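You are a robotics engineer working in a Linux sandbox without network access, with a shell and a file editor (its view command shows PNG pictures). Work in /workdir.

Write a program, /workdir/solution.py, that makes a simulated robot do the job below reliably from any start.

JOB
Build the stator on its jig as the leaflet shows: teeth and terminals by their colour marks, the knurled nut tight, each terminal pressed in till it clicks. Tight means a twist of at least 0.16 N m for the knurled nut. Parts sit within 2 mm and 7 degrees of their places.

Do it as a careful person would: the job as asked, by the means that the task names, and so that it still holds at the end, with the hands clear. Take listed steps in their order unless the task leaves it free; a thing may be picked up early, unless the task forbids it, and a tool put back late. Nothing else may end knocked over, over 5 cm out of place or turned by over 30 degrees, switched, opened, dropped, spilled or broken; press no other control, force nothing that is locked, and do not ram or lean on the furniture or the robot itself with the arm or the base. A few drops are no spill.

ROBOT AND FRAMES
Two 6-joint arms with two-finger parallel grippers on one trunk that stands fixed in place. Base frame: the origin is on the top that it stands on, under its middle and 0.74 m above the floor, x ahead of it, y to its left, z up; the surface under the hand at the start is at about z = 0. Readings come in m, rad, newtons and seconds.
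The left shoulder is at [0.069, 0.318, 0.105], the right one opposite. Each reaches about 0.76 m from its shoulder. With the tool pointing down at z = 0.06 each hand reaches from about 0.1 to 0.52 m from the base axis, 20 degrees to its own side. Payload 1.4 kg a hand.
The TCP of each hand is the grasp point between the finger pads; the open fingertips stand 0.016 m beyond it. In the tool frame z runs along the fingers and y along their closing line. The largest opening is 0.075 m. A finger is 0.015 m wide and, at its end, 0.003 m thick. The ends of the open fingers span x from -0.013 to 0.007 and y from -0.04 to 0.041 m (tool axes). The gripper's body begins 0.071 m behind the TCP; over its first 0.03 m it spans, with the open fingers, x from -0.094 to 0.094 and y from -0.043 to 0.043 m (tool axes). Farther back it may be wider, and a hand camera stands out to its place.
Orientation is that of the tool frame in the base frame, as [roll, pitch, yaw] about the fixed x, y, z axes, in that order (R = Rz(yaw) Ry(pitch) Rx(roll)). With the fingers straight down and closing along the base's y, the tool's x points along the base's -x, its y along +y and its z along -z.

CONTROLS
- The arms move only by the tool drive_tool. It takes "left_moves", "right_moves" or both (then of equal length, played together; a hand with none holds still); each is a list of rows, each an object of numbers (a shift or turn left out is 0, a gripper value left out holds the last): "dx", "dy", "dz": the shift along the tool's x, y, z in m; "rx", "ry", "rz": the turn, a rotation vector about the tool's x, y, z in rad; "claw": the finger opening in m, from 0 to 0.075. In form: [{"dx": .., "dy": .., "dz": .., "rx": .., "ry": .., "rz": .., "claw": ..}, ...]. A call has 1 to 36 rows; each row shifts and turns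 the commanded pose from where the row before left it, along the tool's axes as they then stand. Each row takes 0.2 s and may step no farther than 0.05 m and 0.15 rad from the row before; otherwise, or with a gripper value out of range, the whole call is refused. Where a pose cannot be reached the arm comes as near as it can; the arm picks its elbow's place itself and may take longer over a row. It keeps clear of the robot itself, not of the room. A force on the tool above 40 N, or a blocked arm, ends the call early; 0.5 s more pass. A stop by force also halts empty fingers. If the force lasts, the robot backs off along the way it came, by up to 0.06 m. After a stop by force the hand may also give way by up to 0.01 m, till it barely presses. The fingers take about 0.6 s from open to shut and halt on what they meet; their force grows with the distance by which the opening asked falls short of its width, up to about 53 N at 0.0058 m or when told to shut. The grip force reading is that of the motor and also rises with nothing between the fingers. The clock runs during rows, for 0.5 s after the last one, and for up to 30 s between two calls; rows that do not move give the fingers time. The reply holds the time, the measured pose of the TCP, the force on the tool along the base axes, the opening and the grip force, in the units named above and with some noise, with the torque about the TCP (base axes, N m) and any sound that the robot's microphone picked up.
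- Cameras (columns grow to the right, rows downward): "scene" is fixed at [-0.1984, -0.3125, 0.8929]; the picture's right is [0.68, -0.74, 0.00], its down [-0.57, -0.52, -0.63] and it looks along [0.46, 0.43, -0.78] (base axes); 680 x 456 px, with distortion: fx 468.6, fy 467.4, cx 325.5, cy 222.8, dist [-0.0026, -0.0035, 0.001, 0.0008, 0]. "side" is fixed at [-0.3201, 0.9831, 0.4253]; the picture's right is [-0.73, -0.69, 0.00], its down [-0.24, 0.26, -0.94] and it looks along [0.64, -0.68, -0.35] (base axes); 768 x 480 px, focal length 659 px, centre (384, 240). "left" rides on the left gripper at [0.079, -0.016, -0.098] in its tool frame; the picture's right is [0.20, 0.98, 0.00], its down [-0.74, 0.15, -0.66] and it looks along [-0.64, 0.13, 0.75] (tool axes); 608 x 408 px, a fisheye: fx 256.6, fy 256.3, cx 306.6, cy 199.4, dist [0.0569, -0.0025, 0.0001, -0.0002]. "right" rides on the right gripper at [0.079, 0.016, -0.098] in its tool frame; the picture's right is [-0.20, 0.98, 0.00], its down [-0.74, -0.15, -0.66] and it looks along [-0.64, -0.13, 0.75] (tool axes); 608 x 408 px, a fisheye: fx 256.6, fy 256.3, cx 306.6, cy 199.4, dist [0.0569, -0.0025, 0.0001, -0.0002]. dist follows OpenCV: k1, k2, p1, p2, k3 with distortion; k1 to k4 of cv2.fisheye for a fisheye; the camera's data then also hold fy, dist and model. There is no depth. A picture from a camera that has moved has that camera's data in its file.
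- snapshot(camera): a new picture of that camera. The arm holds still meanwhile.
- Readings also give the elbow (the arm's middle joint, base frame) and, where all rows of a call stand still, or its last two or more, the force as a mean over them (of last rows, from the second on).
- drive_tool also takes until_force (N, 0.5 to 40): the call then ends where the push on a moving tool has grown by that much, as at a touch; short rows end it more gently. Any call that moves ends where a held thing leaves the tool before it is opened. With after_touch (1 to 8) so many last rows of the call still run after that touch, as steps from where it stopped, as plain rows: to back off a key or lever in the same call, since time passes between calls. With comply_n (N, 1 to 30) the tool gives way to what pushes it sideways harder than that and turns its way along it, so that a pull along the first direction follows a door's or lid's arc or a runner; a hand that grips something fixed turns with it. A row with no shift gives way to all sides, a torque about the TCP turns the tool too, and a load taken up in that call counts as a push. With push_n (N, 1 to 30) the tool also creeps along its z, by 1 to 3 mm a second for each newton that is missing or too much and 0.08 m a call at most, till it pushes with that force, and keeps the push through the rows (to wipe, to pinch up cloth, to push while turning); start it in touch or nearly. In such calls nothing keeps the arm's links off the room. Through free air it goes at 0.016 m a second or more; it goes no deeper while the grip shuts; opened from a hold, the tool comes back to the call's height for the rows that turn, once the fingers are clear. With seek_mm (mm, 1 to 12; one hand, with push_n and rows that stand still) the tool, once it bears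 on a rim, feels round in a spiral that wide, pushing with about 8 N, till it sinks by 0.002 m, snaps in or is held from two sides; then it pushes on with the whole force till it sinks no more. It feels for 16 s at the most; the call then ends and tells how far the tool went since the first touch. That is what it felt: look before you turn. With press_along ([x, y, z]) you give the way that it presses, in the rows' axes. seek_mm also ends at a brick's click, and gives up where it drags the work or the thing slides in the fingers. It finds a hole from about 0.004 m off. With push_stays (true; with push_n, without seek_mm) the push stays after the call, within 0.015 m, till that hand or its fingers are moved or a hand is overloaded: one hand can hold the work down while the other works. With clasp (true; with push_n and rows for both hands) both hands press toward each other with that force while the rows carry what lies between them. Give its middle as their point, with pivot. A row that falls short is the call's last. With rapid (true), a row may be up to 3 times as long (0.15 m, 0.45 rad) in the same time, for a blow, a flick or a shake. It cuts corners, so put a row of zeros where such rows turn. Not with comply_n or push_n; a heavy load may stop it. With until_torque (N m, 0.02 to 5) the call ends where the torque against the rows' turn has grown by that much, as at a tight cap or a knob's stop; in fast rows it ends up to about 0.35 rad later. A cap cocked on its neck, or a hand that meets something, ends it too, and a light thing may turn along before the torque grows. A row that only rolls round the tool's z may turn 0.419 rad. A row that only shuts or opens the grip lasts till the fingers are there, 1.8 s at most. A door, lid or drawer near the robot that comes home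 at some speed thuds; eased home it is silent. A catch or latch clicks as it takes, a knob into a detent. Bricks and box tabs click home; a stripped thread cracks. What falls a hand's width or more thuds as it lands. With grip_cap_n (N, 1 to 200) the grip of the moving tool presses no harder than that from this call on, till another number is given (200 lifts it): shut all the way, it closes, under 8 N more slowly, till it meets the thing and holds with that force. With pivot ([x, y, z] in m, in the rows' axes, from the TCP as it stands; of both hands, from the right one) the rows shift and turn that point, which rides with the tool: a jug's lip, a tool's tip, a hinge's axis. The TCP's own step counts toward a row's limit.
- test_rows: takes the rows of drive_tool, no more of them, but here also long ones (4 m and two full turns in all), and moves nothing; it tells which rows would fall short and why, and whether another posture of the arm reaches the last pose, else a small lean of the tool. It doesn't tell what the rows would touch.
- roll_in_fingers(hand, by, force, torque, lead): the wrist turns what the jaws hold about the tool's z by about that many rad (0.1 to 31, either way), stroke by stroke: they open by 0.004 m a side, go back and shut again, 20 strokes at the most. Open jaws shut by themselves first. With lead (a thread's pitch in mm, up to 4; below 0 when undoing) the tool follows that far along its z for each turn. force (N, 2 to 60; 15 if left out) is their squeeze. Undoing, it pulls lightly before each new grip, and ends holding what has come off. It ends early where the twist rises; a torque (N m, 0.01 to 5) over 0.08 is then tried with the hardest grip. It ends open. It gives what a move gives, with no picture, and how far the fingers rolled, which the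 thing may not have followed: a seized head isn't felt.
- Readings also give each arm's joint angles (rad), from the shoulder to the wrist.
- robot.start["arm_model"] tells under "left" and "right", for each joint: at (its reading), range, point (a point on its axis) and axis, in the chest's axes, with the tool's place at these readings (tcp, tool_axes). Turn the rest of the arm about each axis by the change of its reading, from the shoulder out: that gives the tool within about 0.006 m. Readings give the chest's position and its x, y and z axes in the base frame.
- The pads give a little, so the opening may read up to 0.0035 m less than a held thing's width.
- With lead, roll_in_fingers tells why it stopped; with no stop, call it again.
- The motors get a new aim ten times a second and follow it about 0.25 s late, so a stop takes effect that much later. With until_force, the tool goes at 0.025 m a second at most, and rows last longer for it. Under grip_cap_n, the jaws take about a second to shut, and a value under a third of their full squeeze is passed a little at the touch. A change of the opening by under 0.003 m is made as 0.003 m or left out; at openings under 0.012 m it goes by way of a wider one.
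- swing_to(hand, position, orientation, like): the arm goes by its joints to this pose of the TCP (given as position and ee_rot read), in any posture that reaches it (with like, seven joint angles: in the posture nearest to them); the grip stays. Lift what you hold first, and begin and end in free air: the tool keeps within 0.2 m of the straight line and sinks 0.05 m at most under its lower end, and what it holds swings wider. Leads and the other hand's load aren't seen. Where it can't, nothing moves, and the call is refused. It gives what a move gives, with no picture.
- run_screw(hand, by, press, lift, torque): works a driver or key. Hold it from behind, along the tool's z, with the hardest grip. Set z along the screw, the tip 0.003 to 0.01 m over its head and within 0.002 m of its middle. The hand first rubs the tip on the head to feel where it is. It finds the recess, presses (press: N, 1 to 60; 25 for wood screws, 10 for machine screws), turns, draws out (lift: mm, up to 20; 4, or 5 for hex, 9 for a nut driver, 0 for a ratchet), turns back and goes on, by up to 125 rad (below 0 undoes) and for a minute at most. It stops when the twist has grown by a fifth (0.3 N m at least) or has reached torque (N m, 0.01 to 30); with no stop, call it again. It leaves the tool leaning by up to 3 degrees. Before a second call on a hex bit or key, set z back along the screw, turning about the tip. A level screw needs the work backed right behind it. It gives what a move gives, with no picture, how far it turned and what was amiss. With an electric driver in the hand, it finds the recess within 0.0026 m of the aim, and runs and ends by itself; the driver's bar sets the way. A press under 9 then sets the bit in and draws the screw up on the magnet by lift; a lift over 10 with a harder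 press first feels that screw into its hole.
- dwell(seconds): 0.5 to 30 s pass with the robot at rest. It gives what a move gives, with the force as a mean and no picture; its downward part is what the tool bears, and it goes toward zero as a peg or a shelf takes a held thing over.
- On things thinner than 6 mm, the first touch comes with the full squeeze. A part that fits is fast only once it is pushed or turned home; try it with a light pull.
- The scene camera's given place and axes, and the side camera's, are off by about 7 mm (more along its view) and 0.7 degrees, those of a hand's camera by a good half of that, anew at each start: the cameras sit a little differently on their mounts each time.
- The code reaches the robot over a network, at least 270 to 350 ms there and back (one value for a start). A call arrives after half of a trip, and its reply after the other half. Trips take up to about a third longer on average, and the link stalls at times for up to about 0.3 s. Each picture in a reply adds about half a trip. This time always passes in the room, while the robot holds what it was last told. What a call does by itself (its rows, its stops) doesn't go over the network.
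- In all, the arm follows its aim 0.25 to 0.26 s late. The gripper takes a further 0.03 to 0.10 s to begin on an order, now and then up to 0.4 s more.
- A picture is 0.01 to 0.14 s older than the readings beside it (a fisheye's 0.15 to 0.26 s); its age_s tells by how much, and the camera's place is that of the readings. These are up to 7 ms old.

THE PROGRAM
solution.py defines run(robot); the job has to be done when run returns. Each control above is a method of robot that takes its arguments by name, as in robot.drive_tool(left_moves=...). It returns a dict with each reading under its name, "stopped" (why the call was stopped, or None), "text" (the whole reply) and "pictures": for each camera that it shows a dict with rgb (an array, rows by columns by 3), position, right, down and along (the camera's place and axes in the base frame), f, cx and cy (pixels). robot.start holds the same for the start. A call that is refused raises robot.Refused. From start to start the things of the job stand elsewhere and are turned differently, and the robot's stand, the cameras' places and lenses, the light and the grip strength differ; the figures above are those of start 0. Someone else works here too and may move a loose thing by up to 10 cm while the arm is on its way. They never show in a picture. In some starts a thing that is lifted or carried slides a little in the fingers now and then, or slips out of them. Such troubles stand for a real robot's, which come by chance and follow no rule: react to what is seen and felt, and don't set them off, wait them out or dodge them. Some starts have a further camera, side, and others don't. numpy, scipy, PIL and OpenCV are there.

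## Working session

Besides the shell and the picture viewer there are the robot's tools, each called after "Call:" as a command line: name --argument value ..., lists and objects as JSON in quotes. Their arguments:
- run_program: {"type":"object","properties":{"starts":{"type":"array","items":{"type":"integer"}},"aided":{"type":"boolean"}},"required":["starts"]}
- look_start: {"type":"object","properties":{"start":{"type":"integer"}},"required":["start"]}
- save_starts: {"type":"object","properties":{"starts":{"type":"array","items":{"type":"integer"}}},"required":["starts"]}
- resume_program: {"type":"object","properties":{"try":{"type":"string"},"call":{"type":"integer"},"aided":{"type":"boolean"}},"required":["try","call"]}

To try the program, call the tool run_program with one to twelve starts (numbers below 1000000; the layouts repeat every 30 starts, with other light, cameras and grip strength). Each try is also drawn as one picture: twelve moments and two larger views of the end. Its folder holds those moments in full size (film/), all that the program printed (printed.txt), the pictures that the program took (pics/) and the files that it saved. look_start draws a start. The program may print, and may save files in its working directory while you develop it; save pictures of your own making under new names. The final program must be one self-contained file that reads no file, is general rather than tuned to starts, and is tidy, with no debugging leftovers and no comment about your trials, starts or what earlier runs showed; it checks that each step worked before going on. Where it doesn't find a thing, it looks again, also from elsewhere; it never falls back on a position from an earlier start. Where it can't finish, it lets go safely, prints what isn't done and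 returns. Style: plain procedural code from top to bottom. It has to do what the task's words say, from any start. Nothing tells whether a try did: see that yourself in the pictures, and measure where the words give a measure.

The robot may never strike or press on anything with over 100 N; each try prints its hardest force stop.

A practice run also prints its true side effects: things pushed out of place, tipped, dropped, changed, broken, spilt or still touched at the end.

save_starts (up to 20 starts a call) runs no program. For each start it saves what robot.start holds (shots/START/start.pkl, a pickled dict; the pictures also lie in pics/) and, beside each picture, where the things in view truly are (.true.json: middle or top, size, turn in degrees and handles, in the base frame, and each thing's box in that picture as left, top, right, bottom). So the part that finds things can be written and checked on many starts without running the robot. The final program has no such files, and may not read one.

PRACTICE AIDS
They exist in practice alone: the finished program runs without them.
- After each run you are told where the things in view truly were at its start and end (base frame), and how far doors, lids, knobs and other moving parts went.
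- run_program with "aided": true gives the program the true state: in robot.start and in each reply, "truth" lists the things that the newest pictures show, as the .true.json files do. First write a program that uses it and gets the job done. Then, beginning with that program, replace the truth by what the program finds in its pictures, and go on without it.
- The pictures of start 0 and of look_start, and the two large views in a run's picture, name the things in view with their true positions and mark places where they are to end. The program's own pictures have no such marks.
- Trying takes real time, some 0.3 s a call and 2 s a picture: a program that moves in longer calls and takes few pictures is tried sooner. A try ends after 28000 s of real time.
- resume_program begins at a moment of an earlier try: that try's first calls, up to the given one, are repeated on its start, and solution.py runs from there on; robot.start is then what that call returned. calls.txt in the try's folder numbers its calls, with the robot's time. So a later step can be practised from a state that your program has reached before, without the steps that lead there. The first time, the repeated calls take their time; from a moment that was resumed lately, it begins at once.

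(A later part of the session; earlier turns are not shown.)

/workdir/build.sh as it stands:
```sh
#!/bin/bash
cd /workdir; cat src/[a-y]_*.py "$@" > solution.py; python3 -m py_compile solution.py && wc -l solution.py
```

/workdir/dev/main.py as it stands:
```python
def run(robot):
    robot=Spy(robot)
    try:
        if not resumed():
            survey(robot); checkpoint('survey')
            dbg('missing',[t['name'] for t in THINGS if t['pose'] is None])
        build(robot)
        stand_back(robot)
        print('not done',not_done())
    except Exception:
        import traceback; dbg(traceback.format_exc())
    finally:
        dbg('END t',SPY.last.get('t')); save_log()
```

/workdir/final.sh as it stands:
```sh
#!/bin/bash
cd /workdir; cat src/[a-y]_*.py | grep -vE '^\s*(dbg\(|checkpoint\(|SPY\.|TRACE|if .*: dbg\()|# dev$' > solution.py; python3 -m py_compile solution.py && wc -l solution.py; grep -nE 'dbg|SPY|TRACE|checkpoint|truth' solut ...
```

```bash
cd /workdir && cat src/i_*.py src/j_*.py
```

```text
# ---------------------------------------------------------------- taking and putting down

def lose(thing):
    thing.update(pose=None, near=middle(thing), sure=False, fitted=False)


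def outlook(hand, q, place):
    """How well a hand's camera sees a place on the table and its surroundings."""
    tool, points = tool_pose(hand, q), place * [1, 1, 0] + np.r_[grid([-0.06, 0.06], [-0.06, 0.06], [0.01]), grid([0], [0], [0, 0.02, 0.04, 0.06])]
    return in_plain_view(hand, 0.075, tool, points).sum() / norm((tool @ mount(hand))[:3, 3] - place)


def search(robot, views=()):
    """Look again for the things whose places aren't known: first from nearby, then all over the table."""
    lost = [t for t in THINGS if t['pose'] is None]
    spots = [t['near'] for t in lost if t['near'] is not None]
    centre, views = (spots[0] if spots else JIG['pose'][:3, 3]), list(views)
    stations = [(hand, posture(hand, heading + np.random.uniform(-0.15, 0.15), *place)) for hand in SIDE for heading, *place in SWEEP]
    stations.sort(key=lambda station: -outlook(*station, centre))
    CRUISE['height'] = OVER_ALL
    for group, patch in ((stations[:4], (centre[:2], (0.17, 0.17))), (stations[4:], (JIG['pose'][:2, 3], TABLE))):
        for hand, goal in sorted(group, key=lambda s: (s[0], s[1][0])):
            park(robot, other_hand(hand))
            travel(robot, hand, goal, 0.075)
            views.append(look(robot, hand))
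        find_things(views, *patch)
        dbg('search', [(t['name'], t['pose'] is not None and middle(t).round(3), round(t['merit'], 2)) for t in lost])
        if all(t['pose'] is not None for t in lost if t['near'] is not None) and spots:
            break
    for thing in lost:
        thing['near'] = None
    CRUISE['height'] = OVER_TEETH


def inspect(robot, hand, thing, unsure=0.005, earlier=(), strictness=1.0):
    """Look at a resting thing from close by and bring its pose up to date. Gives the picture."""
    before = thing['pose']  # dev
    view = look(robot, hand)
    support, share = settle(thing, [*earlier, view], unsure, True)
    dbg('inspect', thing['name'], support, share, mm(inv(before) @ thing['pose']), truth_near(thing))
    if support < 0.2 * strictness or share < max(0.25, 0.75 - support) * strictness:
        lose(thing)
        raise Mishap(f"the {thing['name']} isn't where it was seen")
    return view


def viewpoint(thing, hands, earlier=()):
    """A hand and its posture for seeing a long thing side-on, and otherwise than the earlier pictures do; None if there is none."""
    place, options = middle(thing), []
    tools = shift(*place) @ compose(compose(rz(around(12)), ry(np.radians(np.arange(-70, 35, 14)))), DOWN @ shift(z=np.array([-0.045, -0.075])))
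    for hand in hands:
        q, sight = joints_for(hand, tools), unit((tools @ mount(hand))[:, :3, 3] - place)
        costs = np.abs(sight @ thing['pose'][:3, 2]) + 8 * norm(tools[:, :3, 3] - place, axis=1) + 2 * norm(place - foot(hand)[:3, 3])
        costs += 0.1 * norm(q - ARM[hand]['aim'], axis=1) + 0.15 * np.random.random(len(q))
        costs -= 30 * gap_to(surroundings(thing), place + sight[:, None] * np.linspace(0.03, 0.11, 9)[:, None], enough=0.015)
        for view in earlier:
            costs += 1.5 * np.exp(-(norm(sight - unit(view['camera'][:3, 3] - place), axis=1) / 0.6) ** 2)
        q, costs = q[ease(q) > 0.1], costs[ease(q) > 0.1]
        if len(q):
            clear = (clearance(hand, q, 0.045, surroundings()) > 0.012) & (nearness_to_robot(hand, q) < 0.3)
            options += zip(costs[clear], [hand] * len(q), q[clear].tolist())
    return min(options)[1:] if options else None


def study(robot, thing):
    """Make sure from two sides how a long thing lies."""
    hands, views = tuple(SIDE), []
    while len(views) < 2 and (found := viewpoint(thing, hands, views)):
        hand, goal = found
        park(robot, other_hand(hand))
        travel(robot, hand, np.array(goal), 0.045)
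        hands, views = [hand], views + [inspect(robot, hand, thing, earlier=views)]
    thing['sure'] = len(views) == 2


def built_in(*without):
    return [(t['model'], t['pose']) for t in THINGS if t['fitted'] and not any(t is other for other in without)]


def regard_load(hand, view, unsure=1.0):
    """Measure how the thing lies in the fingers: near where it was, or farther off if it has slid. False if it doesn't look as it should.
    A terminal shows end-on, so that its lean can't be told and its edges may mislead; only its colour tells that it has slid."""
    arm = ARM[hand]
    model, pose, end_on = arm['holds']['model'], view['tool'] @ arm['grip'], arm['holds']['kind'] == 'terminal'
    spread = np.r_[0.0015, 0.0006, 0.0015, [0.005] * 3 if end_on else [0.012, 0.05, 0.015]]
    poses, supports = zip(*[fit(model, pose, [view], spread * size, view['tool'] @ shift(z=0.011), built_in()) for size in (unsure, 3.0)])
    shares = agreement(model, np.array(poses), [view])[0]
    best = np.argmax((shares + [0.08, 0]) if end_on else (supports + 0.4 * shares + [0.05, 0]))
    dbg('load', best, np.round(supports, 2), shares.round(2), mm(inv(pose) @ poses[best]))
    arm['grip'] = inv(view['tool']) @ poses[best]
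    return supports[best] > 0.15


def fingertip_height(tool):
    return apply(tool, hand_balls(0.02)[:, :3])[:, 2].min()


def held(hand):
    return here(hand) @ ARM[hand]['grip']


def carry(robot, hand, *poses, **options):
    """Move the held thing through these poses."""
    return glide(robot, hand, *[pose @ inv(ARM[hand]['grip']) for pose in poses], **options)


def rise(robot, hand):
    """Lift the hand straight up, till its fingers are above the loose things beside them."""
    tool = here(hand)
    tops = [heights(t).max() for t in movable(surroundings()) if norm((middle(t) - tool[:3, 3])[:2]) < 0.04]
    more = max(tops, default=0.0) + 0.004 - fingertip_height(tool) - HOVER
    glide(robot, hand, *shift(z=HOVER + np.array([0.0, more] if more > 0 else [0.0])) @ tool, speed=0.06)


def touch_down(robot, hand, pose):
    """Lower the tool through a pose till it meets something, by 9 mm too deep at most."""
    home_in(robot, hand, shift(z=0.009) @ pose, 1.5 * MM, 2)
    for depth in (0.0, 0.003, 0.006, 0.009):
        glide(robot, hand, shift(z=-depth) @ pose, speed=0.025, touching=True)
        dbg('down', depth, (here(hand) - pose)[:3, 3].round(4), ARM[hand]['reply'][hand + '_ft_force'])
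        if (here(hand) - pose)[2, 3] + depth > 2.5 * MM:
            break


def confirm(robot, hand, thing, unsure, within, strictness=1.0):
    """Look whether a thing lies as it was thought to."""
    before = thing['pose']
    inspect(robot, hand, thing, unsure, strictness=strictness)
    moves = apply(thing['pose'], thing['model']['hull']) - apply(before, thing['model']['hull'])
    if norm(moves, axis=1).max() > 0.012 or norm(moves.mean(0)) > within:
        thing['sure'] = False
        raise Mishap(f"the {thing['name']} lies otherwise than it seemed")


def pick(robot, step):
    """Take a thing as planned and lift it. The try counts as a fumble till it has worked."""
    hand, thing, tool, arm = step['hand'], step['thing'], step['tool'], ARM[step['hand']]
    thing['pose'] = step['pose']
    if not (allowed(robot, hand, shift(z=np.array([HOVER, -0.003])) @ thing['pose'] @ tool) and allowed(robot, hand, step['onward'], 0.006)):
        raise Mishap(f"the {hand} arm would meet the robot, carrying the {thing['name']} that way")
    FUMBLES.append(dict(kind=thing['kind'], place=middle(thing), grip=step['grip']))
    go_to(robot, hand, shift(z=HOVER) @ thing['pose'] @ tool, step['opening'])
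    confirm(robot, hand, thing, 0.005, 0.012)
    grasp = thing['pose'] @ tool
    home_in(robot, hand, shift(z=0.6 * HOVER) @ grasp, 2 * MM)
    if fingertip_height(grasp) < heights(thing).min() + 0.004:
        touch_down(robot, hand, grasp)
        glide(robot, hand, shift(z=0.5 * MM) @ here(hand), speed=0.03, touching=True)
    else:
        home_in(robot, hand, grasp, 1.0 * MM)
    confirm(robot, hand, thing, 0.002, 0.005, strictness=0.7)    # the fingers now hide much of it
    off = untwist(inv(here(hand)) @ thing['pose'] @ tool)
    dbg('grip off', mm(twist(off)))
    if norm(off[:3]) > 6.5 * MM:
        raise Mishap(f"the fingers don't get round the {thing['name']}")
    thing['handled'] = True
    set_opening(robot, hand, 0.0)
    dbg('shut', arm['width'], step['width'], arm['reply'][hand + '_grip_force'])
    if abs(arm['width'] + 1 * MM - step['width']) > 3.5 * MM:
        set_opening(robot, hand, step['opening'])
        thing['sure'] = False
        raise Mishap(f"the fingers missed the {thing['name']}")
    arm.update(holds=thing, grip=twist(off * [1, 0, 1, 0, 1, 0]) @ inv(tool))
    glide(robot, hand, shift(z=HOVER) @ grasp, speed=0.06)
    regard_load(hand, look(robot, hand))
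    FUMBLES.pop()


def nudge(robot, thing):
    """Push a thing out of a corner, along the table. False if there is no way to."""
    for hand, tools in list_nudges(thing)[:30]:
        if allowed(robot, hand, tools):
            break
    else:
        return False
    before, push = middle(thing), (tools[-1] - tools[1])[:3, 3]
    dbg('NUDGE', hand, thing['name'], before.round(3), push.round(3), tools[1][:3, 2].round(2))
    for fumble in fumbles_with(thing):
        fumble['kind'] = None
    FUMBLES.append(dict(kind=None, place=before))
    go_to(robot, hand, tools[0], NARROW)
    confirm(robot, hand, thing, 0.005, 0.012)
    touch_down(robot, hand, shift(*middle(thing) - before) @ tools[1])
    start = shift(z=MM) @ here(hand)
    glide(robot, hand, start, shift(*push) @ start, shift(*0.85 * push) @ start, speed=0.03, touching=True)
    dbg('pushed', mm(inv(shift(*0.85 * push) @ start) @ here(hand)), ARM[hand]['reply'][hand + '_ft_force'])
    thing.update(pose=shift(*push) @ thing['pose'], handled=True)
    rise(robot, hand)
    lose(thing)
    return True


def let_go(robot, hand, lift=0.0):
    """Take the load off the arm and open the fingers, at first so little that they steady the thing; then rise from it."""
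    arm, pose = ARM[hand], held(hand)
    glide(robot, hand, shift(z=lift) @ here(hand), speed=0.03, touching=True)
    arm['holds']['pose'], arm['holds'] = pose, None
    for opening in arm['width'] + np.array([0.0045, 0.01]):
        set_opening(robot, hand, opening)
    rise(robot, hand)


def put_down(robot, hand, target):
    """Lower the held thing till the table bears it, and let go. A standing tooth tips over easily, but least from a lean toward its back."""
    arm, thing = ARM[hand], ARM[hand]['holds']
    standing = thing['kind'] == 'tooth' and is_upright(target)
    go_to(robot, hand, shift(z=HOVER) @ target @ inv(arm['grip']))
    regard_load(hand, look(robot, hand))
    touch_down(robot, hand, target @ ry(0.04 * standing) @ inv(arm['grip']))
    let_go(robot, hand, 0.8 * MM * standing)
    thing['pose'] = shift(*(thing['pose'] - target)[:3, 3]) @ target
    inspect(robot, hand, thing)


def set_aside(robot, hand):
    """Put the held thing down on the handiest free spot, else back where it was taken."""
    arm, thing = ARM[hand], ARM[hand]['holds']
    spots = free_spots(thing)
    costs, postures = reach_costs(hand, (shift(z=np.array([HOVER, 0])) @ spots[:, None] @ inv(arm['grip']))[:, :, None])
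    usable = np.isfinite(costs[:, 0])
    spots, costs, postures = spots[usable], costs[usable, 0], postures[usable, :, 0].swapaxes(0, 1)
    costs += crowding(hand, postures, np.full(len(spots), arm['width'] + ELBOW_ROOM), surroundings())
    costs += nearness_to_robot(hand, postures[-1]) + norm(spots[:, :3, 3] - [0.3, 0.2 * SIDE[hand], 0], axis=1)
    put_down(robot, hand, spots[costs.argmin()] if np.isfinite(costs).any() else thing['pose'])


# ---------------------------------------------------------------- building in

BOARD_PLACE = shift(z=0.0767)
NUT_SEAT = shift(z=0.0153)    # on the board
PITCH, THREAD = 1.25 * MM, 7.5 * MM
BESIDE_SOCKET = shift(-0.03, 0, 0.02)
PLAY = 2.5 * MM    # the farthest that the mandrel and the board can stand off the jig's axis


def in_hand(hand, view):
    return [(ARM[hand]['holds']['model'], view['tool'] @ ARM[hand]['grip'])] if ARM[hand]['holds'] else []


def locate(hand, view, goal):
    """A goal as this picture shows it, going by the jig's marks."""
    seen, support = fit(MARK_SPOTS, JIG['pose'], [view], [0.002, 0.002, 0.002, 0.006, 0.006, 0.008], goal, built_in() + in_hand(hand, view))
    dbg('locate', support, mm(inv(goal) @ seen @ inv(JIG['pose']) @ goal))
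    return seen @ inv(JIG['pose']) @ goal if support > 0.15 else goal


def work_in(robot, hand, goal, rim, lean, aside):
    """Bring the held thing down to its goal: leaning, so that one edge dips in first, then sideways, and then upright.
    rim: the height at which it meets its counterpart. aside: where it begins. Gives how high it stays above the goal."""
    def height():
        return (inv(goal) @ held(hand))[2, 3]

    grip, lean = ARM[hand]['grip'], twist([0, 0, 0, -lean[1], lean[0], 0])
    home_in(robot, hand, goal @ shift(*aside, rim + 0.005) @ lean @ inv(grip), speed=0.03, point=grip[:3, 3])
    for along in (0.0, 0.004, 0.008):
        carry(robot, hand, goal @ shift(*aside - along * unit(aside), rim - 0.0035) @ lean, speed=0.015, touching=True)
        dbg('   rim', mm(inv(goal @ shift(z=rim)) @ held(hand)), ARM[hand]['reply'][hand + '_ft_force'])
        if height() < rim - 0.0018:
            break
    else:
        return rim
    for z in np.linspace(rim, -0.0035, 2 + int(rim / 0.012))[1:]:
        carry(robot, hand, goal @ shift(z=z), speed=0.02, touching=True)
        dbg('   at', round(z * 1e3, 1), mm(inv(goal) @ held(hand)), ARM[hand]['reply'][hand + '_ft_force'])
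        if height() > max(z + 0.006, 0.003):
            break
    return height()


def fit_tooth(robot, hand, goal):
    beside = [(inv(goal) @ pose)[1, 3] for _, pose in built_in() if norm(pose[:3, 3] - goal[:3, 3]) < 0.025]
    for attempt in range(6):
        view = look(robot, hand)
        if not regard_load(hand, view, 0.5) and not attempt:
            return False
        seen = locate(hand, view, goal)
        if not attempt:
            carry(robot, hand, seen @ shift(0.02, 0, 0.015), seen @ shift(0.004, 0, 0.015), speed=0.04)
        toward = np.array([1.0, (-1 if sum(beside) > 0.01 else 1) * (-1) ** (attempt // 2) * (0.5 if len(beside) > 1 else 0.85)])
        if work_in(robot, hand, seen, 0.0086, 0.06 * toward, -toward * MM) < 0.0035:
            return True
        carry(robot, hand, shift(z=0.005) @ held(hand), seen @ shift(0.002, 0, 0.015), speed=0.03)
    return False


def fit_round(robot, hand, goal, rim, lean, aside, find=locate, seated=0.0035):
    """Slide a round part into or over its counterpart; aside is below 0 for one that goes inside."""
    for attempt in range(6):
        view = look(robot, hand)
        regard_load(hand, view)
        seen = find(hand, view, goal)
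        if not attempt:
            home_in(robot, hand, seen @ shift(z=rim + 0.018) @ inv(ARM[hand]['grip']), 2 * MM, point=ARM[hand]['grip'][:3, 3])
            view = look(robot, hand)
            regard_load(hand, view)
            seen = find(hand, view, goal)
        toward = (rz(attempt * 2.4) @ inv(goal) @ foot(hand))[:2, 3]
        if work_in(robot, hand, seen, rim, -lean * unit(toward), -aside * unit(toward)) < seated:
            return True
        carry(robot, hand, shift(z=0.005) @ held(hand), seen @ shift(z=rim + 0.008), speed=0.03)
    return False


def part_named(name):
    return next(t for t in THINGS if t['name'] == name)


def fit_sleeve(robot, hand, goal):
    return fit_round(robot, hand, goal, 0.0396, 0.025, 1 * MM)


def fit_mandrel(robot, hand, goal):
    return fit_round(robot, hand, goal, 0.0396, 0.035, -1 * MM)


def fit_board(robot, hand, goal):
    return fit_round(robot, hand, goal, 0.013, 0.04, 0.5 * MM)


def regard_board(hand, view, unsure_height=0.0003):
    """Measure the board against the jig's marks. Gives its place and its pose as this picture shows them."""
    board, home = part_named('board'), JIG['pose'] @ BOARD_PLACE
    place = locate(hand, view, home)
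    turned = place @ inv(home) @ board['pose'] @ rz(around(72))
    guess = turned[(agreement(board['model'], turned, [view])[0] + 0.03 * np.eye(72)[0]).argmax()]
    others = [(model, place @ inv(home) @ pose) for model, pose in built_in(board)] + in_hand(hand, view)
    seen, support = fit(board['model'], guess, [view], [0.0015, 0.0015, unsure_height, 0.001, 0.001, 0.04], guess, others)
    dbg('board', support, mm(inv(place) @ seen), truths())
    if support < 0.15:
        return place, place @ inv(home) @ board['pose']
    off = inv(place) @ seen
    moved = home @ shift(*off[:2, 3].clip(-PLAY, PLAY)) @ rz(untwist(off)[5]) @ inv(board['pose'])
    for thing in THINGS:
        if thing['fitted'] and thing['kind'] in ('board', 'nut', 'terminal'):
            thing['pose'] = moved @ thing['pose']
    return place, seen


def locate_on_board(hand, view, goal):
    """A goal on the stud or in a socket, as this picture shows the board."""
    board = regard_board(hand, view, 0.002)[1]
    return shift(*(board @ spot_on_board(ARM[hand]['holds']) - goal)[:3, 3]) @ goal


def spot_on_board(thing):
    return NUT_SEAT @ shift(z=THREAD) if thing['kind'] == 'nut' else SOCKETS[thing['colour']] @ shift(z=0.0035)


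def fit_nut(robot, hand, goal):
    """Stirring the nut round lets it drop over the stud, should it only be standing on its end."""
    if not fit_round(robot, hand, goal, 0.0035, 0.04, 0.5 * MM, locate_on_board, 1.5 * MM):
        return False
    pose = shift(z=-0.004) @ held(hand)
    carry(robot, hand, *shift(*0.0025 * rz(around(8))[:, :3, 0].T) @ pose, pose, speed=0.015, touching=True)
    dbg('   stirred', mm(inv(shift(z=0.004) @ pose) @ held(hand)), ARM[hand]['reply'][hand + '_ft_force'])
    return True


def press_home(robot, hand, seat):
    """Lower the held terminal till it meets something, and press it till it clicks. False if it doesn't."""
    def height():
        return (inv(seat) @ held(hand))[2, 3]

    grip = ARM[hand]['grip']
    home_in(robot, hand, seat @ shift(z=0.017) @ inv(grip), speed=0.03, point=grip[:3, 3])
    SOUNDS.clear()
    for z in np.arange(0.011, -0.012, -0.003):
        carry(robot, hand, seat @ shift(z=z), speed=0.02, touching=True)
        dbg('   at', z, mm(inv(seat) @ held(hand)), ARM[hand]['reply'][hand + '_ft_force'], SOUNDS[-1])
        if height() > z + 0.006:
            break
    for push in (5, 10, 15, 20, 25):
        if any('snap' in sound for sound in SOUNDS) or ARM[hand]['barred']:
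            break
        carry(robot, hand, seat @ shift(z=height() - 2 * MM), speed=0.02, touching=True, push=push)
        dbg('   press', push, mm(inv(seat) @ held(hand)), ARM[hand]['reply'][hand + '_ft_force'], SOUNDS[-1])
    barred = ARM[hand]['barred']
    carry(robot, hand, seat @ shift(z=height()), speed=0.02, touching=True)
    clicked = any('snap' in sound for sound in SOUNDS)
    if barred and not clicked:
        raise Mishap(f"the robot doesn't let the {hand} hand press there")
    return clicked


def fit_terminal(robot, hand, goal):
    """The held terminal is looked at beside its socket, which has the same colour."""
    for aside in np.array([[0, 0], [1, 0], [-1, 0], [0, 0.8], [0, -0.8]]) * 1.8 * MM:
        view = look(robot, hand)
        regard_load(hand, view, 0.0)
        seen = locate_on_board(hand, view, goal)
        carry(robot, hand, seen @ BESIDE_SOCKET, seen @ shift(z=0.02), speed=0.04)
        seen = locate_on_board(hand, look(robot, hand), goal) @ shift(*aside)
        dbg('over socket', truths((ARM[hand]['holds']['name'], 'board')))
        if press_home(robot, hand, seen):
            return True
        carry(robot, hand, seen @ shift(z=0.02), seen @ BESIDE_SOCKET, speed=0.03)
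    return False


def looks_seated(hand, view, thing):
    """Whether a picture shows a built-in part in its place, or shows too little of that place to tell."""
    if thing['kind'] in ('board', 'nut', 'terminal'):
        seen = regard_board(hand, view)[1] @ inv(part_named('board')['pose']) @ thing['pose']
    else:
        seen = locate(hand, view, thing['pose'])
    others = [(model, seen @ inv(thing['pose']) @ pose) for model, pose in built_in(thing)]
    pose, support = fit(thing['model'], seen, [view], [0.001, 0.001, 0.002, 0.02, 0.02, 0.02], seen, others)
    (share,), (shown,) = agreement(thing['model'], pose[None], [view])
    off = untwist(inv(seen) @ pose)
    dbg('SITS', thing['name'], support, share, shown, mm(inv(seen) @ pose), truth_near(thing))
    return shown < 60 or (support > 0.15 and share > 0.25 and norm(off[:3]) < 0.0045 and norm(off[3:5]) < 0.08)


def sits_well(robot, hand, thing):
    """Look whether a part that has just been let go stands in its place; in doubt, again from higher up."""
    if looks_seated(hand, look(robot, hand), thing):
        return True
    rise(robot, hand)
    return looks_seated(hand, look(robot, hand), thing)
```

```bash
cd /workdir && cat src/k_*.py src/l_*.py
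```

```text
# ---------------------------------------------------------------- tightening the nut

STROKE = 1.7    # how far the hand turns to either side
NUT_OPENING = 0.04
NUT_HOLD = pinch(shift(z=0.0204)[None], [8], 0.0105, 0.0292)[0]['tool']


def round_nut(hand, seat, angle):
    """The tool's pose at the nut, turned clockwise by this angle from its middle position."""
    return shift(*seat[:3, 3]) @ rz(np.arctan2(*(inv(foot(hand)) @ seat)[[1, 0], 3]) - angle) @ NUT_HOLD


def board_error():
    """How far the board lies from its place, and how far it is turned."""
    off = untwist(inv(JIG['pose'] @ BOARD_PLACE) @ part_named('board')['pose'])
    return norm(off[:2]), off[5]


def swivel(robot, hand, angle, **options):
    """Turn the hand about the nut to this angle."""
    arm = ARM[hand]
    angles = np.linspace(arm['swivel'], angle, 2 + int(abs(angle - arm['swivel']) / 0.12))[1:]
    arm['swivel'] = angle
    return drive(robot, hand, joints_for(hand, round_nut(hand, arm['seat'], angles)), **options)


def hover_over_nut(robot, hand, angle):
    """Bring the open hand over the nut and measure the board."""
    go_to(robot, hand, shift(z=HOVER) @ round_nut(hand, part_named('board')['pose'] @ NUT_SEAT, angle), NUT_OPENING)
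    ARM[hand].update(seat=regard_board(hand, look(robot, hand), 0.001)[1] @ NUT_SEAT, swivel=angle)


def grip_nut(robot, hand, angle):
    """Take the nut with the hand at this angle. Gives how high it stands over its seat."""
    arm, nut = ARM[hand], part_named('nut')
    if angle == arm['swivel']:
        glide(robot, hand, round_nut(hand, arm['seat'], angle), speed=0.04)
    else:
        swivel(robot, hand, angle)
    view = look(robot, hand)
    seat = regard_board(hand, view)[1] @ NUT_SEAT
    over = inv(part_named('board')['pose'] @ NUT_SEAT) @ nut['pose']
    seen, support = fit(nut['model'], seat @ shift(z=over[2, 3]), [view], [0.0005, 0.0005, 0.002, 0, 0, 0])
    dbg('nut', support, mm(inv(seat) @ seen))
    if support < 0.15 and nut['turned'] < 2 * np.pi:
        lose(nut)
        raise Mishap('the nut is not on its stud')
    height = (inv(seat) @ seen)[2, 3]
    nut['pose'], arm['seat'] = part_named('board')['pose'] @ NUT_SEAT @ shift(z=height), seen @ shift(z=-height)
    home_in(robot, hand, round_nut(hand, arm['seat'], angle), 1.2 * MM)
    set_opening(robot, hand, 0.0)
    arm.update(holds=nut, grip=inv(here(hand)) @ arm['seat'] @ shift(z=height))
    return height


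def release_nut(robot, hand):
    drive(robot, hand, ARM[hand]['aim'][None], touching=True)
    drive(robot, hand, ARM[hand]['joints'][None], touching=True)
    ARM[hand]['holds'] = None
    set_opening(robot, hand, NUT_OPENING)


def turned_since(angle):
    """How far the board has gone clockwise since it had this turn."""
    return np.angle(np.exp(1j * (angle - board_error()[1])))


def run_down(robot, hand):
    """Screw the nut down to just short of its seat, and take it anew. A push keeps the loose mandrel from turning along."""
    nut, before = part_named('nut'), board_error()[1]
    for _ in range(24):
        height = grip_nut(robot, hand, -STROKE)
        to_go = max(THREAD / PITCH * 2 * np.pi - 0.4 - nut['turned'], (height - 1.5 * MM) / PITCH * 2 * np.pi)
        if to_go < 0.01 or (turned_since(before) > 0.15 and height < 1.5 * MM):
            return
        before, stroke = board_error()[1], min(to_go, 2 * STROKE)
        swivel(robot, hand, stroke - STROKE, touching=True, push=15.0)
        nut['turned'] += stroke
        release_nut(robot, hand)
    raise Mishap("the nut doesn't run down")


def draw_up(robot, hand):
    """Turn the gripped nut on under a firm push, till the mandrel's friction on the jig has given way and the board has followed
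    for a good while. That takes 0.0085 N m for each newton that the mandrel bears. False if the stroke ends first."""
    arm, before = ARM[hand], board_error()[1]
    for angle in np.linspace(-STROKE, STROKE, 4)[1:]:
        reply = swivel(robot, hand, angle, touching=True, push=31.0)
        regard_board(hand, look(robot, hand))
        dbg('   draw', angle, reply[hand + '_ft_force'], reply[hand + '_moment'][2], mm(inv(round_nut(hand, arm['seat'], angle)) @ here(hand)))
        tight = 0.8 < turned_since(before) % (2 * np.pi) < 4.0 and reply[hand + '_ft_force'][2] > 18
        if tight:
            break
    slid = min(0.0, (here(hand) - round_nut(hand, arm['seat'], angle))[2, 3] + 0.005)    # the pads slide down the nut under the push
    arm['seat'] = shift(z=slid) @ arm['seat']
    arm['aim'] = joints_for(hand, round_nut(hand, arm['seat'], angle))
    return tight


def board_is_true(within):
    """Whether no socket of the board is farther than this from its place."""
    aside, turned = board_error()
    return aside + 0.035 * abs(turned) < within


def true_board(robot, hand):
    """With the tight nut in the fingers, turn and shift the board to its place, easing the mandrel's weight off the jig. Then let go."""
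    arm = ARM[hand]
    drive(robot, hand, arm['aim'][None], touching=True)
    swivel(robot, hand, np.clip(arm['swivel'] + board_error()[1], -STROKE, STROKE), touching=True)
    for _ in range(6):
        place, seen = regard_board(hand, look(robot, hand))
        if board_is_true(0.7 * MM) or abs(board_error()[1]) > 0.15:
            break
        off = untwist(inv(seen) @ place) * [1, 1, 0, 0, 0, 1]
        glide(robot, hand, seen @ twist(off) @ inv(seen) @ tool_pose(hand, arm['aim']), speed=0.02, touching=True, push=-2.0)
    release_nut(robot, hand)
    rise(robot, hand)


def nut_hand():
    return 'left' if JIG['pose'][1, 3] > 0 else 'right'


def tighten_nut(robot):
    hand, nut = nut_hand(), part_named('nut')
    hover_over_nut(robot, hand, -STROKE)
    run_down(robot, hand)
    checkpoint('run down')
    nut['tight'] = draw_up(robot, hand)
    if not nut['tight']:
        raise Mishap('the nut is not tight yet')
    true_board(robot, hand)
    checkpoint('tight')


def align_board(robot, within):
    """Look at the board from over the nut, the fingers between the terminals, and set it true by the nut till it is."""
    hand = nut_hand()
    for attempt in range(5):
        if attempt:
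            grip_nut(robot, hand, ARM[hand]['swivel'])
            true_board(robot, hand)
        angles = np.linspace(-1.0, 1.0, 21) - board_error()[1] / 2
        postures = joints_for(hand, round_nut(hand, part_named('board')['pose'] @ NUT_SEAT, angles))
        terminals = [t for t in THINGS if t['fitted'] and t['kind'] == 'terminal']
        gaps = clearance(hand, postures, NUT_OPENING, terminals).clip(max=0.004) - 0.001 * np.abs(angles - angles[10])
        hover_over_nut(robot, hand, angles[np.nanargmax(gaps)])
        dbg('ALIGN', board_error(), np.nanmax(gaps))
        if board_is_true(within + 0.15 * MM * attempt):
            return True
    return False




# ---------------------------------------------------------------- the job

TROUBLES = (Mishap, ValueError, IndexError)
ORDER = ('red tooth', 'yellow tooth', 'blue tooth', 'sleeve', 'mandrel', 'board', 'nut', 'blue terminal', 'yellow terminal', 'red terminal')


def loose(name):
    return [t for t in THINGS if t['name'] == name and not t['fitted']]


def goals_for(thing):
    """The poses in which a thing may end, the way from them to where building in begins, and the step that does it."""
    jig, board, kind = JIG['pose'], part_named('board')['pose'], thing['kind']
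    if kind == 'tooth':
        pockets = jig @ rz(POCKET_ANGLES[MARK_COLOURS == thing['colour']]) @ shift(0.039, 0, 0.0154)
        return [goal for goal in pockets if all(norm(pose - goal) > 0.01 for _, pose in built_in())], shift(0.025, 0, 0.025), fit_tooth
    if kind == 'sleeve':
        return jig @ rz(np.pi / 2 + around(2)) @ shift(z=0.024), shift(z=0.064), fit_sleeve
    if kind == 'mandrel':
        return jig @ rz(around(12)) @ shift(z=0.024), shift(z=0.064), fit_mandrel
    if kind == 'board':
        return [jig @ BOARD_PLACE], shift(z=0.042), fit_board
    if kind == 'nut':
        return board @ spot_on_board(thing) @ rz(around(12)), shift(z=0.025), fit_nut
    return board @ spot_on_board(thing) @ rz(around(24)), BESIDE_SOCKET, fit_terminal


def find_out(robot, name):
    """Look for what is needed to be known about the loose things of this name. Gives those that have been seen."""
    if any(t['pose'] is None and t['near'] is not None for t in THINGS) or all(t['pose'] is None for t in loose(name)):
        search(robot)
    things = [t for t in loose(name) if t['pose'] is not None]
    if not things:
        raise Mishap(f'no {name} is to be seen')
    if not any(is_upright(t['pose']) for t in things):
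        for thing in things:
            if not thing['sure']:
                study(robot, thing)
    return things


def bring(robot, name):
    """Build in one thing of this name; or move it to where it can be taken better, or another out of its way."""
    things = find_out(robot, name)
    thing, step = plan(things, *goals_for(things[0])[:2])
    if is_cornered(thing, step): dbg('CORNERED', thing['name'], step and step['cost'])
    if is_cornered(thing, step) and nudge(robot, thing):
        return
    if step is None:
        lose(thing)
        raise Mishap(f"there is no way to take the {thing['name']}")
    hand, goal = step['hand'], step['target']
    dbg('PLAN', hand, thing['name'], middle(thing).round(3), 'up' if is_upright(thing['pose']) else 'lying', int(step['grip'][1]), round(step['cost'], 1), 'FINAL' if step['final'] else goal[:3, 3].round(3))
    pick(robot, step)
    if not step['final']:
        put_down(robot, hand, goal)
        return
    _, lead_in, build_in = goals_for(thing)
    go_to(robot, hand, goal @ lead_in @ inv(ARM[hand]['grip']))
    if not build_in(robot, hand, goal):
        raise Mishap(f"the {name} doesn't go in")
    let_go(robot, hand)
    if thing['kind'] in ('nut', 'terminal'):
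        goal = part_named('board')['pose'] @ spot_on_board(thing)
    thing.update(pose=goal, fitted=True, turned=0.0)
    if not sits_well(robot, hand, thing):
        lose(thing)
        raise Mishap(f"the {name} doesn't sit in its place")
    checkpoint('fitted ' + name)


def free_hands(robot):
    """After a mishap: lift the hands, and set down what they hold."""
    for hand, arm in ARM.items():
        if arm['holds'] and arm['holds']['fitted']:
            release_nut(robot, hand)
        if here(hand)[2, 3] < OVER_ALL:
            rise(robot, hand)
        if arm['holds']:
            set_aside(robot, hand)


def not_done():
    """The steps that are still open, in their order."""
    nut = part_named('nut')
    steps = [name for name in ORDER for _ in loose(name)]
    if not (nut['fitted'] and nut['tight']):
        steps.insert(sum(name in ORDER[:7] for name in steps), 'tightening')
    return steps + ['setting the board true'] * (not part_named('board')['trued'])


def build(robot):
    """Work through the leaflet's steps, planning anew after each mishap."""
    upset, setbacks = False, 0
    while (steps := not_done()) and setbacks < 35:
        try:
            if upset:
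                free_hands(robot)
            if steps[0] in ORDER:
                bring(robot, steps[0])
            elif steps[0] == 'tightening':
                tighten_nut(robot)
                align_board(robot, 1.5 * MM)
            else:
                part_named('board')['trued'] = align_board(robot, 1.0 * MM)
            upset = False
        except TROUBLES as trouble:
            print(trouble)
            dbg('MISHAP', trouble if isinstance(trouble, Mishap) else __import__('traceback').format_exc())
            upset = True
        setbacks = 0 if len(not_done()) < len(steps) else setbacks + 1


def stand_back(robot):
    """Leave nothing in the hands, and take them clear of the work."""
    for _ in range(2):
        try:
            free_hands(robot)
            break
        except TROUBLES as trouble:
            print(trouble)
    for hand, arm in ARM.items():
        if arm['holds']:
            let_go(robot, hand)
        park(robot, hand)


def run(robot):
    if not survey(robot):
        print('The jig is not to be seen; nothing has been built.')
        return
    build(robot)
    stand_back(robot)
    print(f"Not done: {', '.join(not_done())}." if not_done() else 'The stator is built.')
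```

```bash
cd /workdir && ./final.sh && cp solution.py final_ctx14.py && ./build.sh dev/spy.py dev/main.py && rm -rf src_b048 && cp -r src src_b048
```

```text
2269 solution.py
```

Call:
run_program --starts '[107,118,119,103,113,102]' --aided true

```text
start 107: the program ran to its end; ended at 1639 s after 875 calls; force stops 0; side effects: none; picture: runs/048_start107/film.png
truly, at the start (base frame, m): red wound tooth middle [0.492, -0.347, 0.031], turned -66.0 degrees; red wound tooth middle [0.111, 0.159, 0.031], turned 36.0 degrees; yellow wound tooth middle [0.13, -0.401, 0.031], turned 162.0 degrees; yellow wound tooth middle [0.429, 0.074, 0.031], turned -72.0 degrees; blue wound tooth middle [0.044, -0.144, 0.031], turned -98.0 degrees; blue wound tooth middle [0.376, 0.257, 0.031], turned 124.0 degrees; red wound tooth middle [0.164, 0.155, 0.031], turned 172.0 degrees; red wound tooth middle [0.198, -0.439, 0.031], turned -124.0 degrees; yellow wound tooth middle [0.401, 0.164, 0.031], turned -169.0 degrees; yellow wound tooth middle [0.358, 0.168, 0.01], turned -10.0 degrees; blue wound tooth middle [0.479, 0.011, 0.031], turned -125.0 degrees; blue wound tooth middle [0.137, -0.014, 0.031], turned 33.0 degrees; stator sleeve middle [0.353, 0.44, 0.015], turned -105.0 degrees; centring mandrel middle [0.155, 0.318, 0.041], turned 86.0 degrees; connection board middle [0.438, -0.101, 0.008], turned 26.0 degrees; knurled nut middle [0.439, -0.22, 0.01], turned 109.0 degrees
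truly, at the end (base frame, m): red wound tooth middle [0.319, -0.004, 0.046], turned -45.0 degrees; red wound tooth middle [0.279, 0.065, 0.046], turned 105.0 degrees; yellow wound tooth middle [0.329, 0.015, 0.046], turned -15.0 degrees; yellow wound tooth middle [0.33, 0.035, 0.046], turned 15.0 degrees; blue wound tooth middle [0.279, -0.014, 0.046], turned -104.0 degrees; blue wound tooth middle [0.301, 0.065, 0.046], turned 75.0 degrees; red wound tooth middle [0.261, 0.055, 0.046], turned 135.0 degrees; red wound tooth middle [0.301, -0.015, 0.046], turned -75.0 degrees; yellow wound tooth middle [0.25, 0.015, 0.046], turned -165.0 degrees; yellow wound tooth middle [0.25, 0.036, 0.046], turned 165.0 degrees; blue wound tooth middle [0.319, 0.054, 0.046], turned 45.0 degrees; blue wound tooth middle [0.261, -0.004, 0.046], turned -134.0 degrees; stator sleeve middle [0.29, 0.025, 0.039], turned 89.0 degrees; centring mandrel middle [0.29, 0.025, 0.065], turned 25.0 degrees; connection board middle [0.29, 0.025, 0.084], turned -90.0 degrees; knurled nut middle [0.29, 0.025, 0.102], turned 2.0 degrees
The stator is built.

start 118: the program ran to its end; ended at 3943 s after 2293 calls; force stops 0; side effects: none; picture: runs/048_start118/film.png
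truly, at the start (base frame, m): red wound tooth middle [0.413, 0.001, 0.031], turned -65.0 degrees; red wound tooth middle [0.444, 0.135, 0.031], turned -159.0 degrees; yellow wound tooth middle [0.13, 0.025, 0.031], turned 103.0 degrees; yellow wound tooth middle [0.197, 0.472, 0.031], turned -64.0 degrees; blue wound tooth middle [0.355, -0.016, 0.031], turned 48.0 degrees; blue wound tooth middle [0.354, 0.39, 0.031], turned 15.0 degrees; red wound tooth middle [0.514, 0.255, 0.031], turned -63.0 degrees; red wound tooth middle [0.089, -0.161, 0.031], turned -106.0 degrees; yellow wound tooth middle [0.536, 0.305, 0.031], turned 135.0 degrees; yellow wound tooth middle [0.157, 0.07, 0.031], turned 154.0 degrees; blue wound tooth middle [0.427, 0.189, 0.031], turned 12.0 degrees; blue wound tooth middle [0.369, -0.114, 0.012], turned -126.0 degrees; stator sleeve middle [0.339, 0.56, 0.015], turned -45.0 degrees; centring mandrel middle [0.383, 0.303, 0.041], turned 52.0 degrees; connection board middle [0.42, -0.097, 0.008], turned -88.0 degrees; knurled nut middle [0.433, -0.185, 0.01], turned 158.0 degrees
truly, at the end (base frame, m): red wound tooth middle [0.279, 0.165, 0.046], turned 105.0 degrees; red wound tooth middle [0.301, 0.085, 0.046], turned -75.0 degrees; yellow wound tooth middle [0.25, 0.115, 0.046], turned -165.0 degrees; yellow wound tooth middle [0.33, 0.114, 0.046], turned -15.0 degrees; blue wound tooth middle [0.26, 0.096, 0.046], turned -135.0 degrees; blue wound tooth middle [0.301, 0.165, 0.046], turned 74.0 degrees; red wound tooth middle [0.261, 0.154, 0.046], turned 135.0 degrees; yellow wound tooth middle [0.33, 0.135, 0.046], turned 15.0 degrees; yellow wound tooth middle [0.25, 0.136, 0.046], turned 165.0 degrees; blue wound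 tooth middle [0.319, 0.154, 0.046], turned 44.0 degrees; blue wound tooth middle [0.28, 0.085, 0.046], turned -105.0 degrees; stator sleeve middle [0.29, 0.125, 0.039], turned -88.0 degrees; centring mandrel middle [0.289, 0.125, 0.065], turned 64.0 degrees; connection board middle [0.289, 0.126, 0.084], turned -90.0 degrees; knurled nut middle [0.289, 0.125, 0.102], turned 1.0 degrees; red terminal middle [0.254, 0.126, 0.096], turned 123.0 degrees
the blue terminal doesn't go in
the blue terminal doesn't go in
the blue terminal doesn't go in
the blue terminal doesn't go in
the blue terminal doesn't go in
the blue terminal doesn't go in
the blue terminal doesn't go in
the blue terminal doesn't go in
the blue terminal isn't where it was seen
the blue terminal doesn't go in
the blue terminal doesn't go in
the red terminal isn't where it was seen
the fingers don't get round the red terminal
The stator is built.

start 119: the program ran to its end; ended at 1680 s after 897 calls; force stops 0; side effects: none; picture: runs/048_start119/film.png
truly, at the start (base frame, m): red wound tooth middle [0.197, -0.601, 0.031], turned -164.0 degrees; red wound tooth middle [0.439, -0.11, 0.031], turned 6.0 degrees; yellow wound tooth middle [0.106, -0.189, 0.031], turned 58.0 degrees; yellow wound tooth middle [0.391, 0.009, 0.031], turned 133.0 degrees; blue wound tooth middle [0.08, -0.51, 0.031], turned 122.0 degrees; blue wound tooth middle [0.107, 0.094, 0.031], turned 86.0 degrees; red wound tooth middle [0.311, 0.15, 0.031], turned 15.0 degrees; red wound tooth middle [0.353, -0.639, 0.031], turned -19.0 degrees; yellow wound tooth middle [0.222, -0.06, 0.019], turned 12.0 degrees; yellow wound tooth middle [0.433, -0.588, 0.031], turned 74.0 degrees; blue wound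 tooth middle [0.168, 0.093, 0.031], turned -6.0 degrees; blue wound tooth middle [0.161, -0.231, 0.031], turned 104.0 degrees; stator sleeve middle [0.466, 0.15, 0.015], turned 167.0 degrees; centring mandrel middle [0.143, -0.014, 0.041], turned 16.0 degrees; connection board middle [0.438, -0.494, 0.008], turned 61.0 degrees; knurled nut middle [0.383, -0.335, 0.01], turned -148.0 degrees
truly, at the end (base frame, m): red wound tooth middle [0.319, -0.204, 0.046], turned -46.0 degrees; red wound tooth middle [0.301, -0.215, 0.046], turned -75.0 degrees; yellow wound tooth middle [0.329, -0.165, 0.046], turned 15.0 degrees; blue wound tooth middle [0.261, -0.204, 0.046], turned -135.0 degrees; blue wound tooth middle [0.3, -0.135, 0.046], turned 76.0 degrees; red wound tooth middle [0.261, -0.146, 0.046], turned 135.0 degrees; red wound tooth middle [0.279, -0.136, 0.046], turned 104.0 degrees; yellow wound tooth middle [0.25, -0.164, 0.046], turned 165.0 degrees; yellow wound tooth middle [0.25, -0.186, 0.046], turned -165.0 degrees; blue wound tooth middle [0.279, -0.215, 0.046], turned -105.0 degrees; blue wound tooth middle [0.319, -0.146, 0.046], turned 46.0 degrees; stator sleeve middle [0.29, -0.176, 0.039], turned 91.0 degrees; centring mandrel middle [0.29, -0.175, 0.065], turned 51.0 degrees; connection board middle [0.291, -0.175, 0.084], turned -89.0 degrees; knurled nut middle [0.29, -0.175, 0.102], turned 144.0 degrees; red terminal middle [0.256, -0.175, 0.096], turned -93.0 degrees
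the sleeve isn't where it was seen
The stator is built.

start 103: the program ran to its end; ended at 1755 s after 944 calls; force stops 0; side effects: none; picture: runs/048_start103/film.png
truly, at the start (base frame, m): red wound tooth middle [0.149, 0.212, 0.031], turned -96.0 degrees; red wound tooth middle [0.128, -0.077, 0.031], turned -103.0 degrees; yellow wound tooth middle [0.067, -0.117, 0.031], turned 11.0 degrees; yellow wound tooth middle [0.477, 0.111, 0.031], turned 105.0 degrees; blue wound tooth middle [0.359, -0.227, 0.031], turned -32.0 degrees; blue wound tooth middle [0.178, 0.301, 0.031], turned 133.0 degrees; red wound tooth middle [0.378, 0.214, 0.031], turned 9.0 degrees; red wound tooth middle [0.448, -0.024, 0.031], turned 146.0 degrees; yellow wound tooth middle [0.422, 0.103, 0.031], turned -152.0 degrees; yellow wound tooth middle [0.15, -0.031, 0.031], turned 64.0 degrees; blue wound tooth middle [0.381, 0.27, 0.031], turned -124.0 degrees; blue wound tooth middle [0.407, 0.142, 0.011], turned 165.0 degrees; stator sleeve middle [0.425, 0.412, 0.015], turned 122.0 degrees; centring mandrel middle [0.433, -0.108, 0.041], turned 59.0 degrees; connection board middle [0.515, -0.239, 0.008], turned -104.0 degrees; knurled nut middle [0.365, -0.314, 0.01], turned -110.0 degrees
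truly, at the end (base frame, m): red wound tooth middle [0.319, -0.004, 0.046], turned -45.0 degrees; red wound tooth middle [0.301, -0.015, 0.046], turned -74.0 degrees; yellow wound tooth middle [0.33, 0.035, 0.046], turned 14.0 degrees; yellow wound tooth middle [0.329, 0.014, 0.046], turned -15.0 degrees; blue wound tooth middle [0.279, -0.015, 0.046], turned -104.0 degrees; blue wound tooth middle [0.319, 0.054, 0.046], turned 45.0 degrees; red wound tooth middle [0.261, 0.054, 0.046], turned 135.0 degrees; red wound tooth middle [0.279, 0.065, 0.046], turned 105.0 degrees; yellow wound tooth middle [0.25, 0.036, 0.046], turned 165.0 degrees; yellow wound tooth middle [0.25, 0.015, 0.046], turned -165.0 degrees; blue wound tooth middle [0.26, -0.004, 0.046], turned -135.0 degrees; blue wound tooth middle [0.3, 0.065, 0.046], turned 75.0 degrees; stator sleeve middle [0.29, 0.025, 0.039], turned 90.0 degrees; centring mandrel middle [0.29, 0.025, 0.065], turned 94.0 degrees; connection board middle [0.29, 0.025, 0.084], turned -90.0 degrees; knurled nut middle [0.29, 0.025, 0.102], turned -161.0 degrees
the blue tooth has slipped out of the fingers
The stator is built.

start 113: the program ran to its end; ended at 1503 s after 858 calls; force stops 0; side effects: none; picture: runs/048_start113/film.png
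truly, at the start (base frame, m): red wound tooth middle [0.372, -0.311, 0.031], turned 3.0 degrees; red wound tooth middle [0.165, -0.25, 0.031], turned 117.0 degrees; yellow wound tooth middle [0.426, -0.357, 0.031], turned -125.0 degrees; yellow wound tooth middle [0.459, -0.182, 0.031], turned -63.0 degrees; blue wound tooth middle [0.307, -0.638, 0.031], turned 92.0 degrees; blue wound tooth middle [0.139, 0.103, 0.031], turned -155.0 degrees; red wound tooth middle [0.432, -0.099, 0.031], turned -174.0 degrees; red wound tooth middle [0.456, -0.588, 0.031], turned -78.0 degrees; yellow wound tooth middle [0.151, -0.039, 0.031], turned -46.0 degrees; yellow wound tooth middle [0.17, -0.174, 0.031], turned -78.0 degrees; blue wound tooth middle [0.36, -0.049, 0.031], turned -39.0 degrees; blue wound tooth middle [0.186, -0.104, 0.011], turned 108.0 degrees; stator sleeve middle [0.471, 0.169, 0.015], turned -91.0 degrees; centring mandrel middle [0.441, -0.014, 0.041], turned 152.0 degrees; connection board middle [0.134, -0.507, 0.008], turned 88.0 degrees; knurled nut middle [0.379, -0.48, 0.01], turned -59.0 degrees
truly, at the end (base frame, m): red wound tooth middle [0.279, -0.135, 0.046], turned 104.0 degrees; red wound tooth middle [0.301, -0.215, 0.046], turned -75.0 degrees; yellow wound tooth middle [0.25, -0.186, 0.046], turned -165.0 degrees; yellow wound tooth middle [0.33, -0.185, 0.046], turned -15.0 degrees; blue wound tooth middle [0.319, -0.146, 0.046], turned 46.0 degrees; blue wound tooth middle [0.3, -0.135, 0.046], turned 76.0 degrees; red wound tooth middle [0.261, -0.146, 0.046], turned 135.0 degrees; red wound tooth middle [0.319, -0.204, 0.046], turned -45.0 degrees; yellow wound tooth middle [0.33, -0.164, 0.046], turned 16.0 degrees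; yellow wound tooth middle [0.25, -0.164, 0.046], turned 165.0 degrees; blue wound tooth middle [0.261, -0.204, 0.046], turned -135.0 degrees; blue wound tooth middle [0.279, -0.215, 0.046], turned -105.0 degrees; stator sleeve middle [0.291, -0.175, 0.039], turned -90.0 degrees; centring mandrel middle [0.29, -0.175, 0.065], turned 94.0 degrees; connection board middle [0.29, -0.174, 0.084], turned -90.0 degrees; knurled nut middle [0.29, -0.175, 0.102], turned -69.0 degrees
The stator is built.

start 102: the program ran to its end; ended at 2051 s after 1142 calls; force stops 0; side effects: none; picture: runs/048_start102/film.png
truly, at the start (base frame, m): red wound tooth middle [0.108, 0.128, 0.031], turned -28.0 degrees; red wound tooth middle [0.143, 0.209, 0.031], turned -82.0 degrees; yellow wound tooth middle [0.45, -0.156, 0.031], turned -13.0 degrees; yellow wound tooth middle [0.417, 0.313, 0.031], turned -85.0 degrees; blue wound tooth middle [0.277, 0.119, 0.031], turned 24.0 degrees; blue wound tooth middle [0.435, 0.361, 0.031], turned -78.0 degrees; red wound tooth middle [0.153, 0.319, 0.031], turned -42.0 degrees; red wound tooth middle [0.352, 0.123, 0.031], turned -32.0 degrees; yellow wound tooth middle [0.094, 0.509, 0.031], turned -115.0 degrees; yellow wound tooth middle [0.407, 0.143, 0.031], turned -19.0 degrees; blue wound tooth middle [0.351, 0.385, 0.031], turned -65.0 degrees; blue wound tooth middle [0.13, 0.047, 0.01], turned 77.0 degrees; stator sleeve middle [0.436, 0.644, 0.015], turned 163.0 degrees; centring mandrel middle [0.447, 0.246, 0.041], turned -14.0 degrees; connection board middle [0.404, -0.009, 0.008], turned -57.0 degrees; knurled nut middle [0.388, -0.122, 0.01], turned 13.0 degrees
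truly, at the end (base frame, m): red wound tooth middle [0.279, 0.265, 0.046], turned 105.0 degrees; red wound tooth middle [0.3, 0.185, 0.046], turned -74.0 degrees; yellow wound tooth middle [0.25, 0.236, 0.046], turned 165.0 degrees; yellow wound tooth middle [0.25, 0.214, 0.046], turned -165.0 degrees; blue wound tooth middle [0.301, 0.265, 0.046], turned 75.0 degrees; blue wound tooth middle [0.279, 0.185, 0.046], turned -105.0 degrees; red wound tooth middle [0.261, 0.254, 0.046], turned 135.0 degrees; red wound tooth middle [0.319, 0.196, 0.046], turned -45.0 degrees; yellow wound tooth middle [0.33, 0.235, 0.046], turned 14.0 degrees; yellow wound tooth middle [0.329, 0.214, 0.046], turned -15.0 degrees; blue wound tooth middle [0.261, 0.196, 0.046], turned -135.0 degrees; blue wound tooth middle [0.319, 0.254, 0.046], turned 45.0 degrees; stator sleeve middle [0.29, 0.225, 0.039], turned -90.0 degrees; centring mandrel middle [0.29, 0.225, 0.065], turned 12.0 degrees; connection board middle [0.29, 0.225, 0.084], turned -90.0 degrees; knurled nut middle [0.29, 0.225, 0.102], turned 37.0 degrees
the red tooth has slipped out of the fingers
the yellow terminal doesn't go in
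the yellow terminal isn't where it was seen
the yellow terminal isn't where it was seen
the yellow terminal isn't where it was seen
The stator is built.
```

```bash
cd /workdir && grep -n "checkpoint tight" runs/048_start118/debug.txt runs/048_start102/debug.txt; n=$(grep -n "checkpoint tight" runs/048_start118/debug.txt | cut -d: -f1); tail -n +$n runs/048_start118/debug.txt | grep -v "   home\|   travel" | head -130 | cut -c1-190
```

```text
grep: runs/048_start118/debug.txt: No such file or directory
grep: runs/048_start102/debug.txt: No such file or directory
grep: runs/048_start118/debug.txt: No such file or directory
tail: invalid number of lines: ‘+’
```

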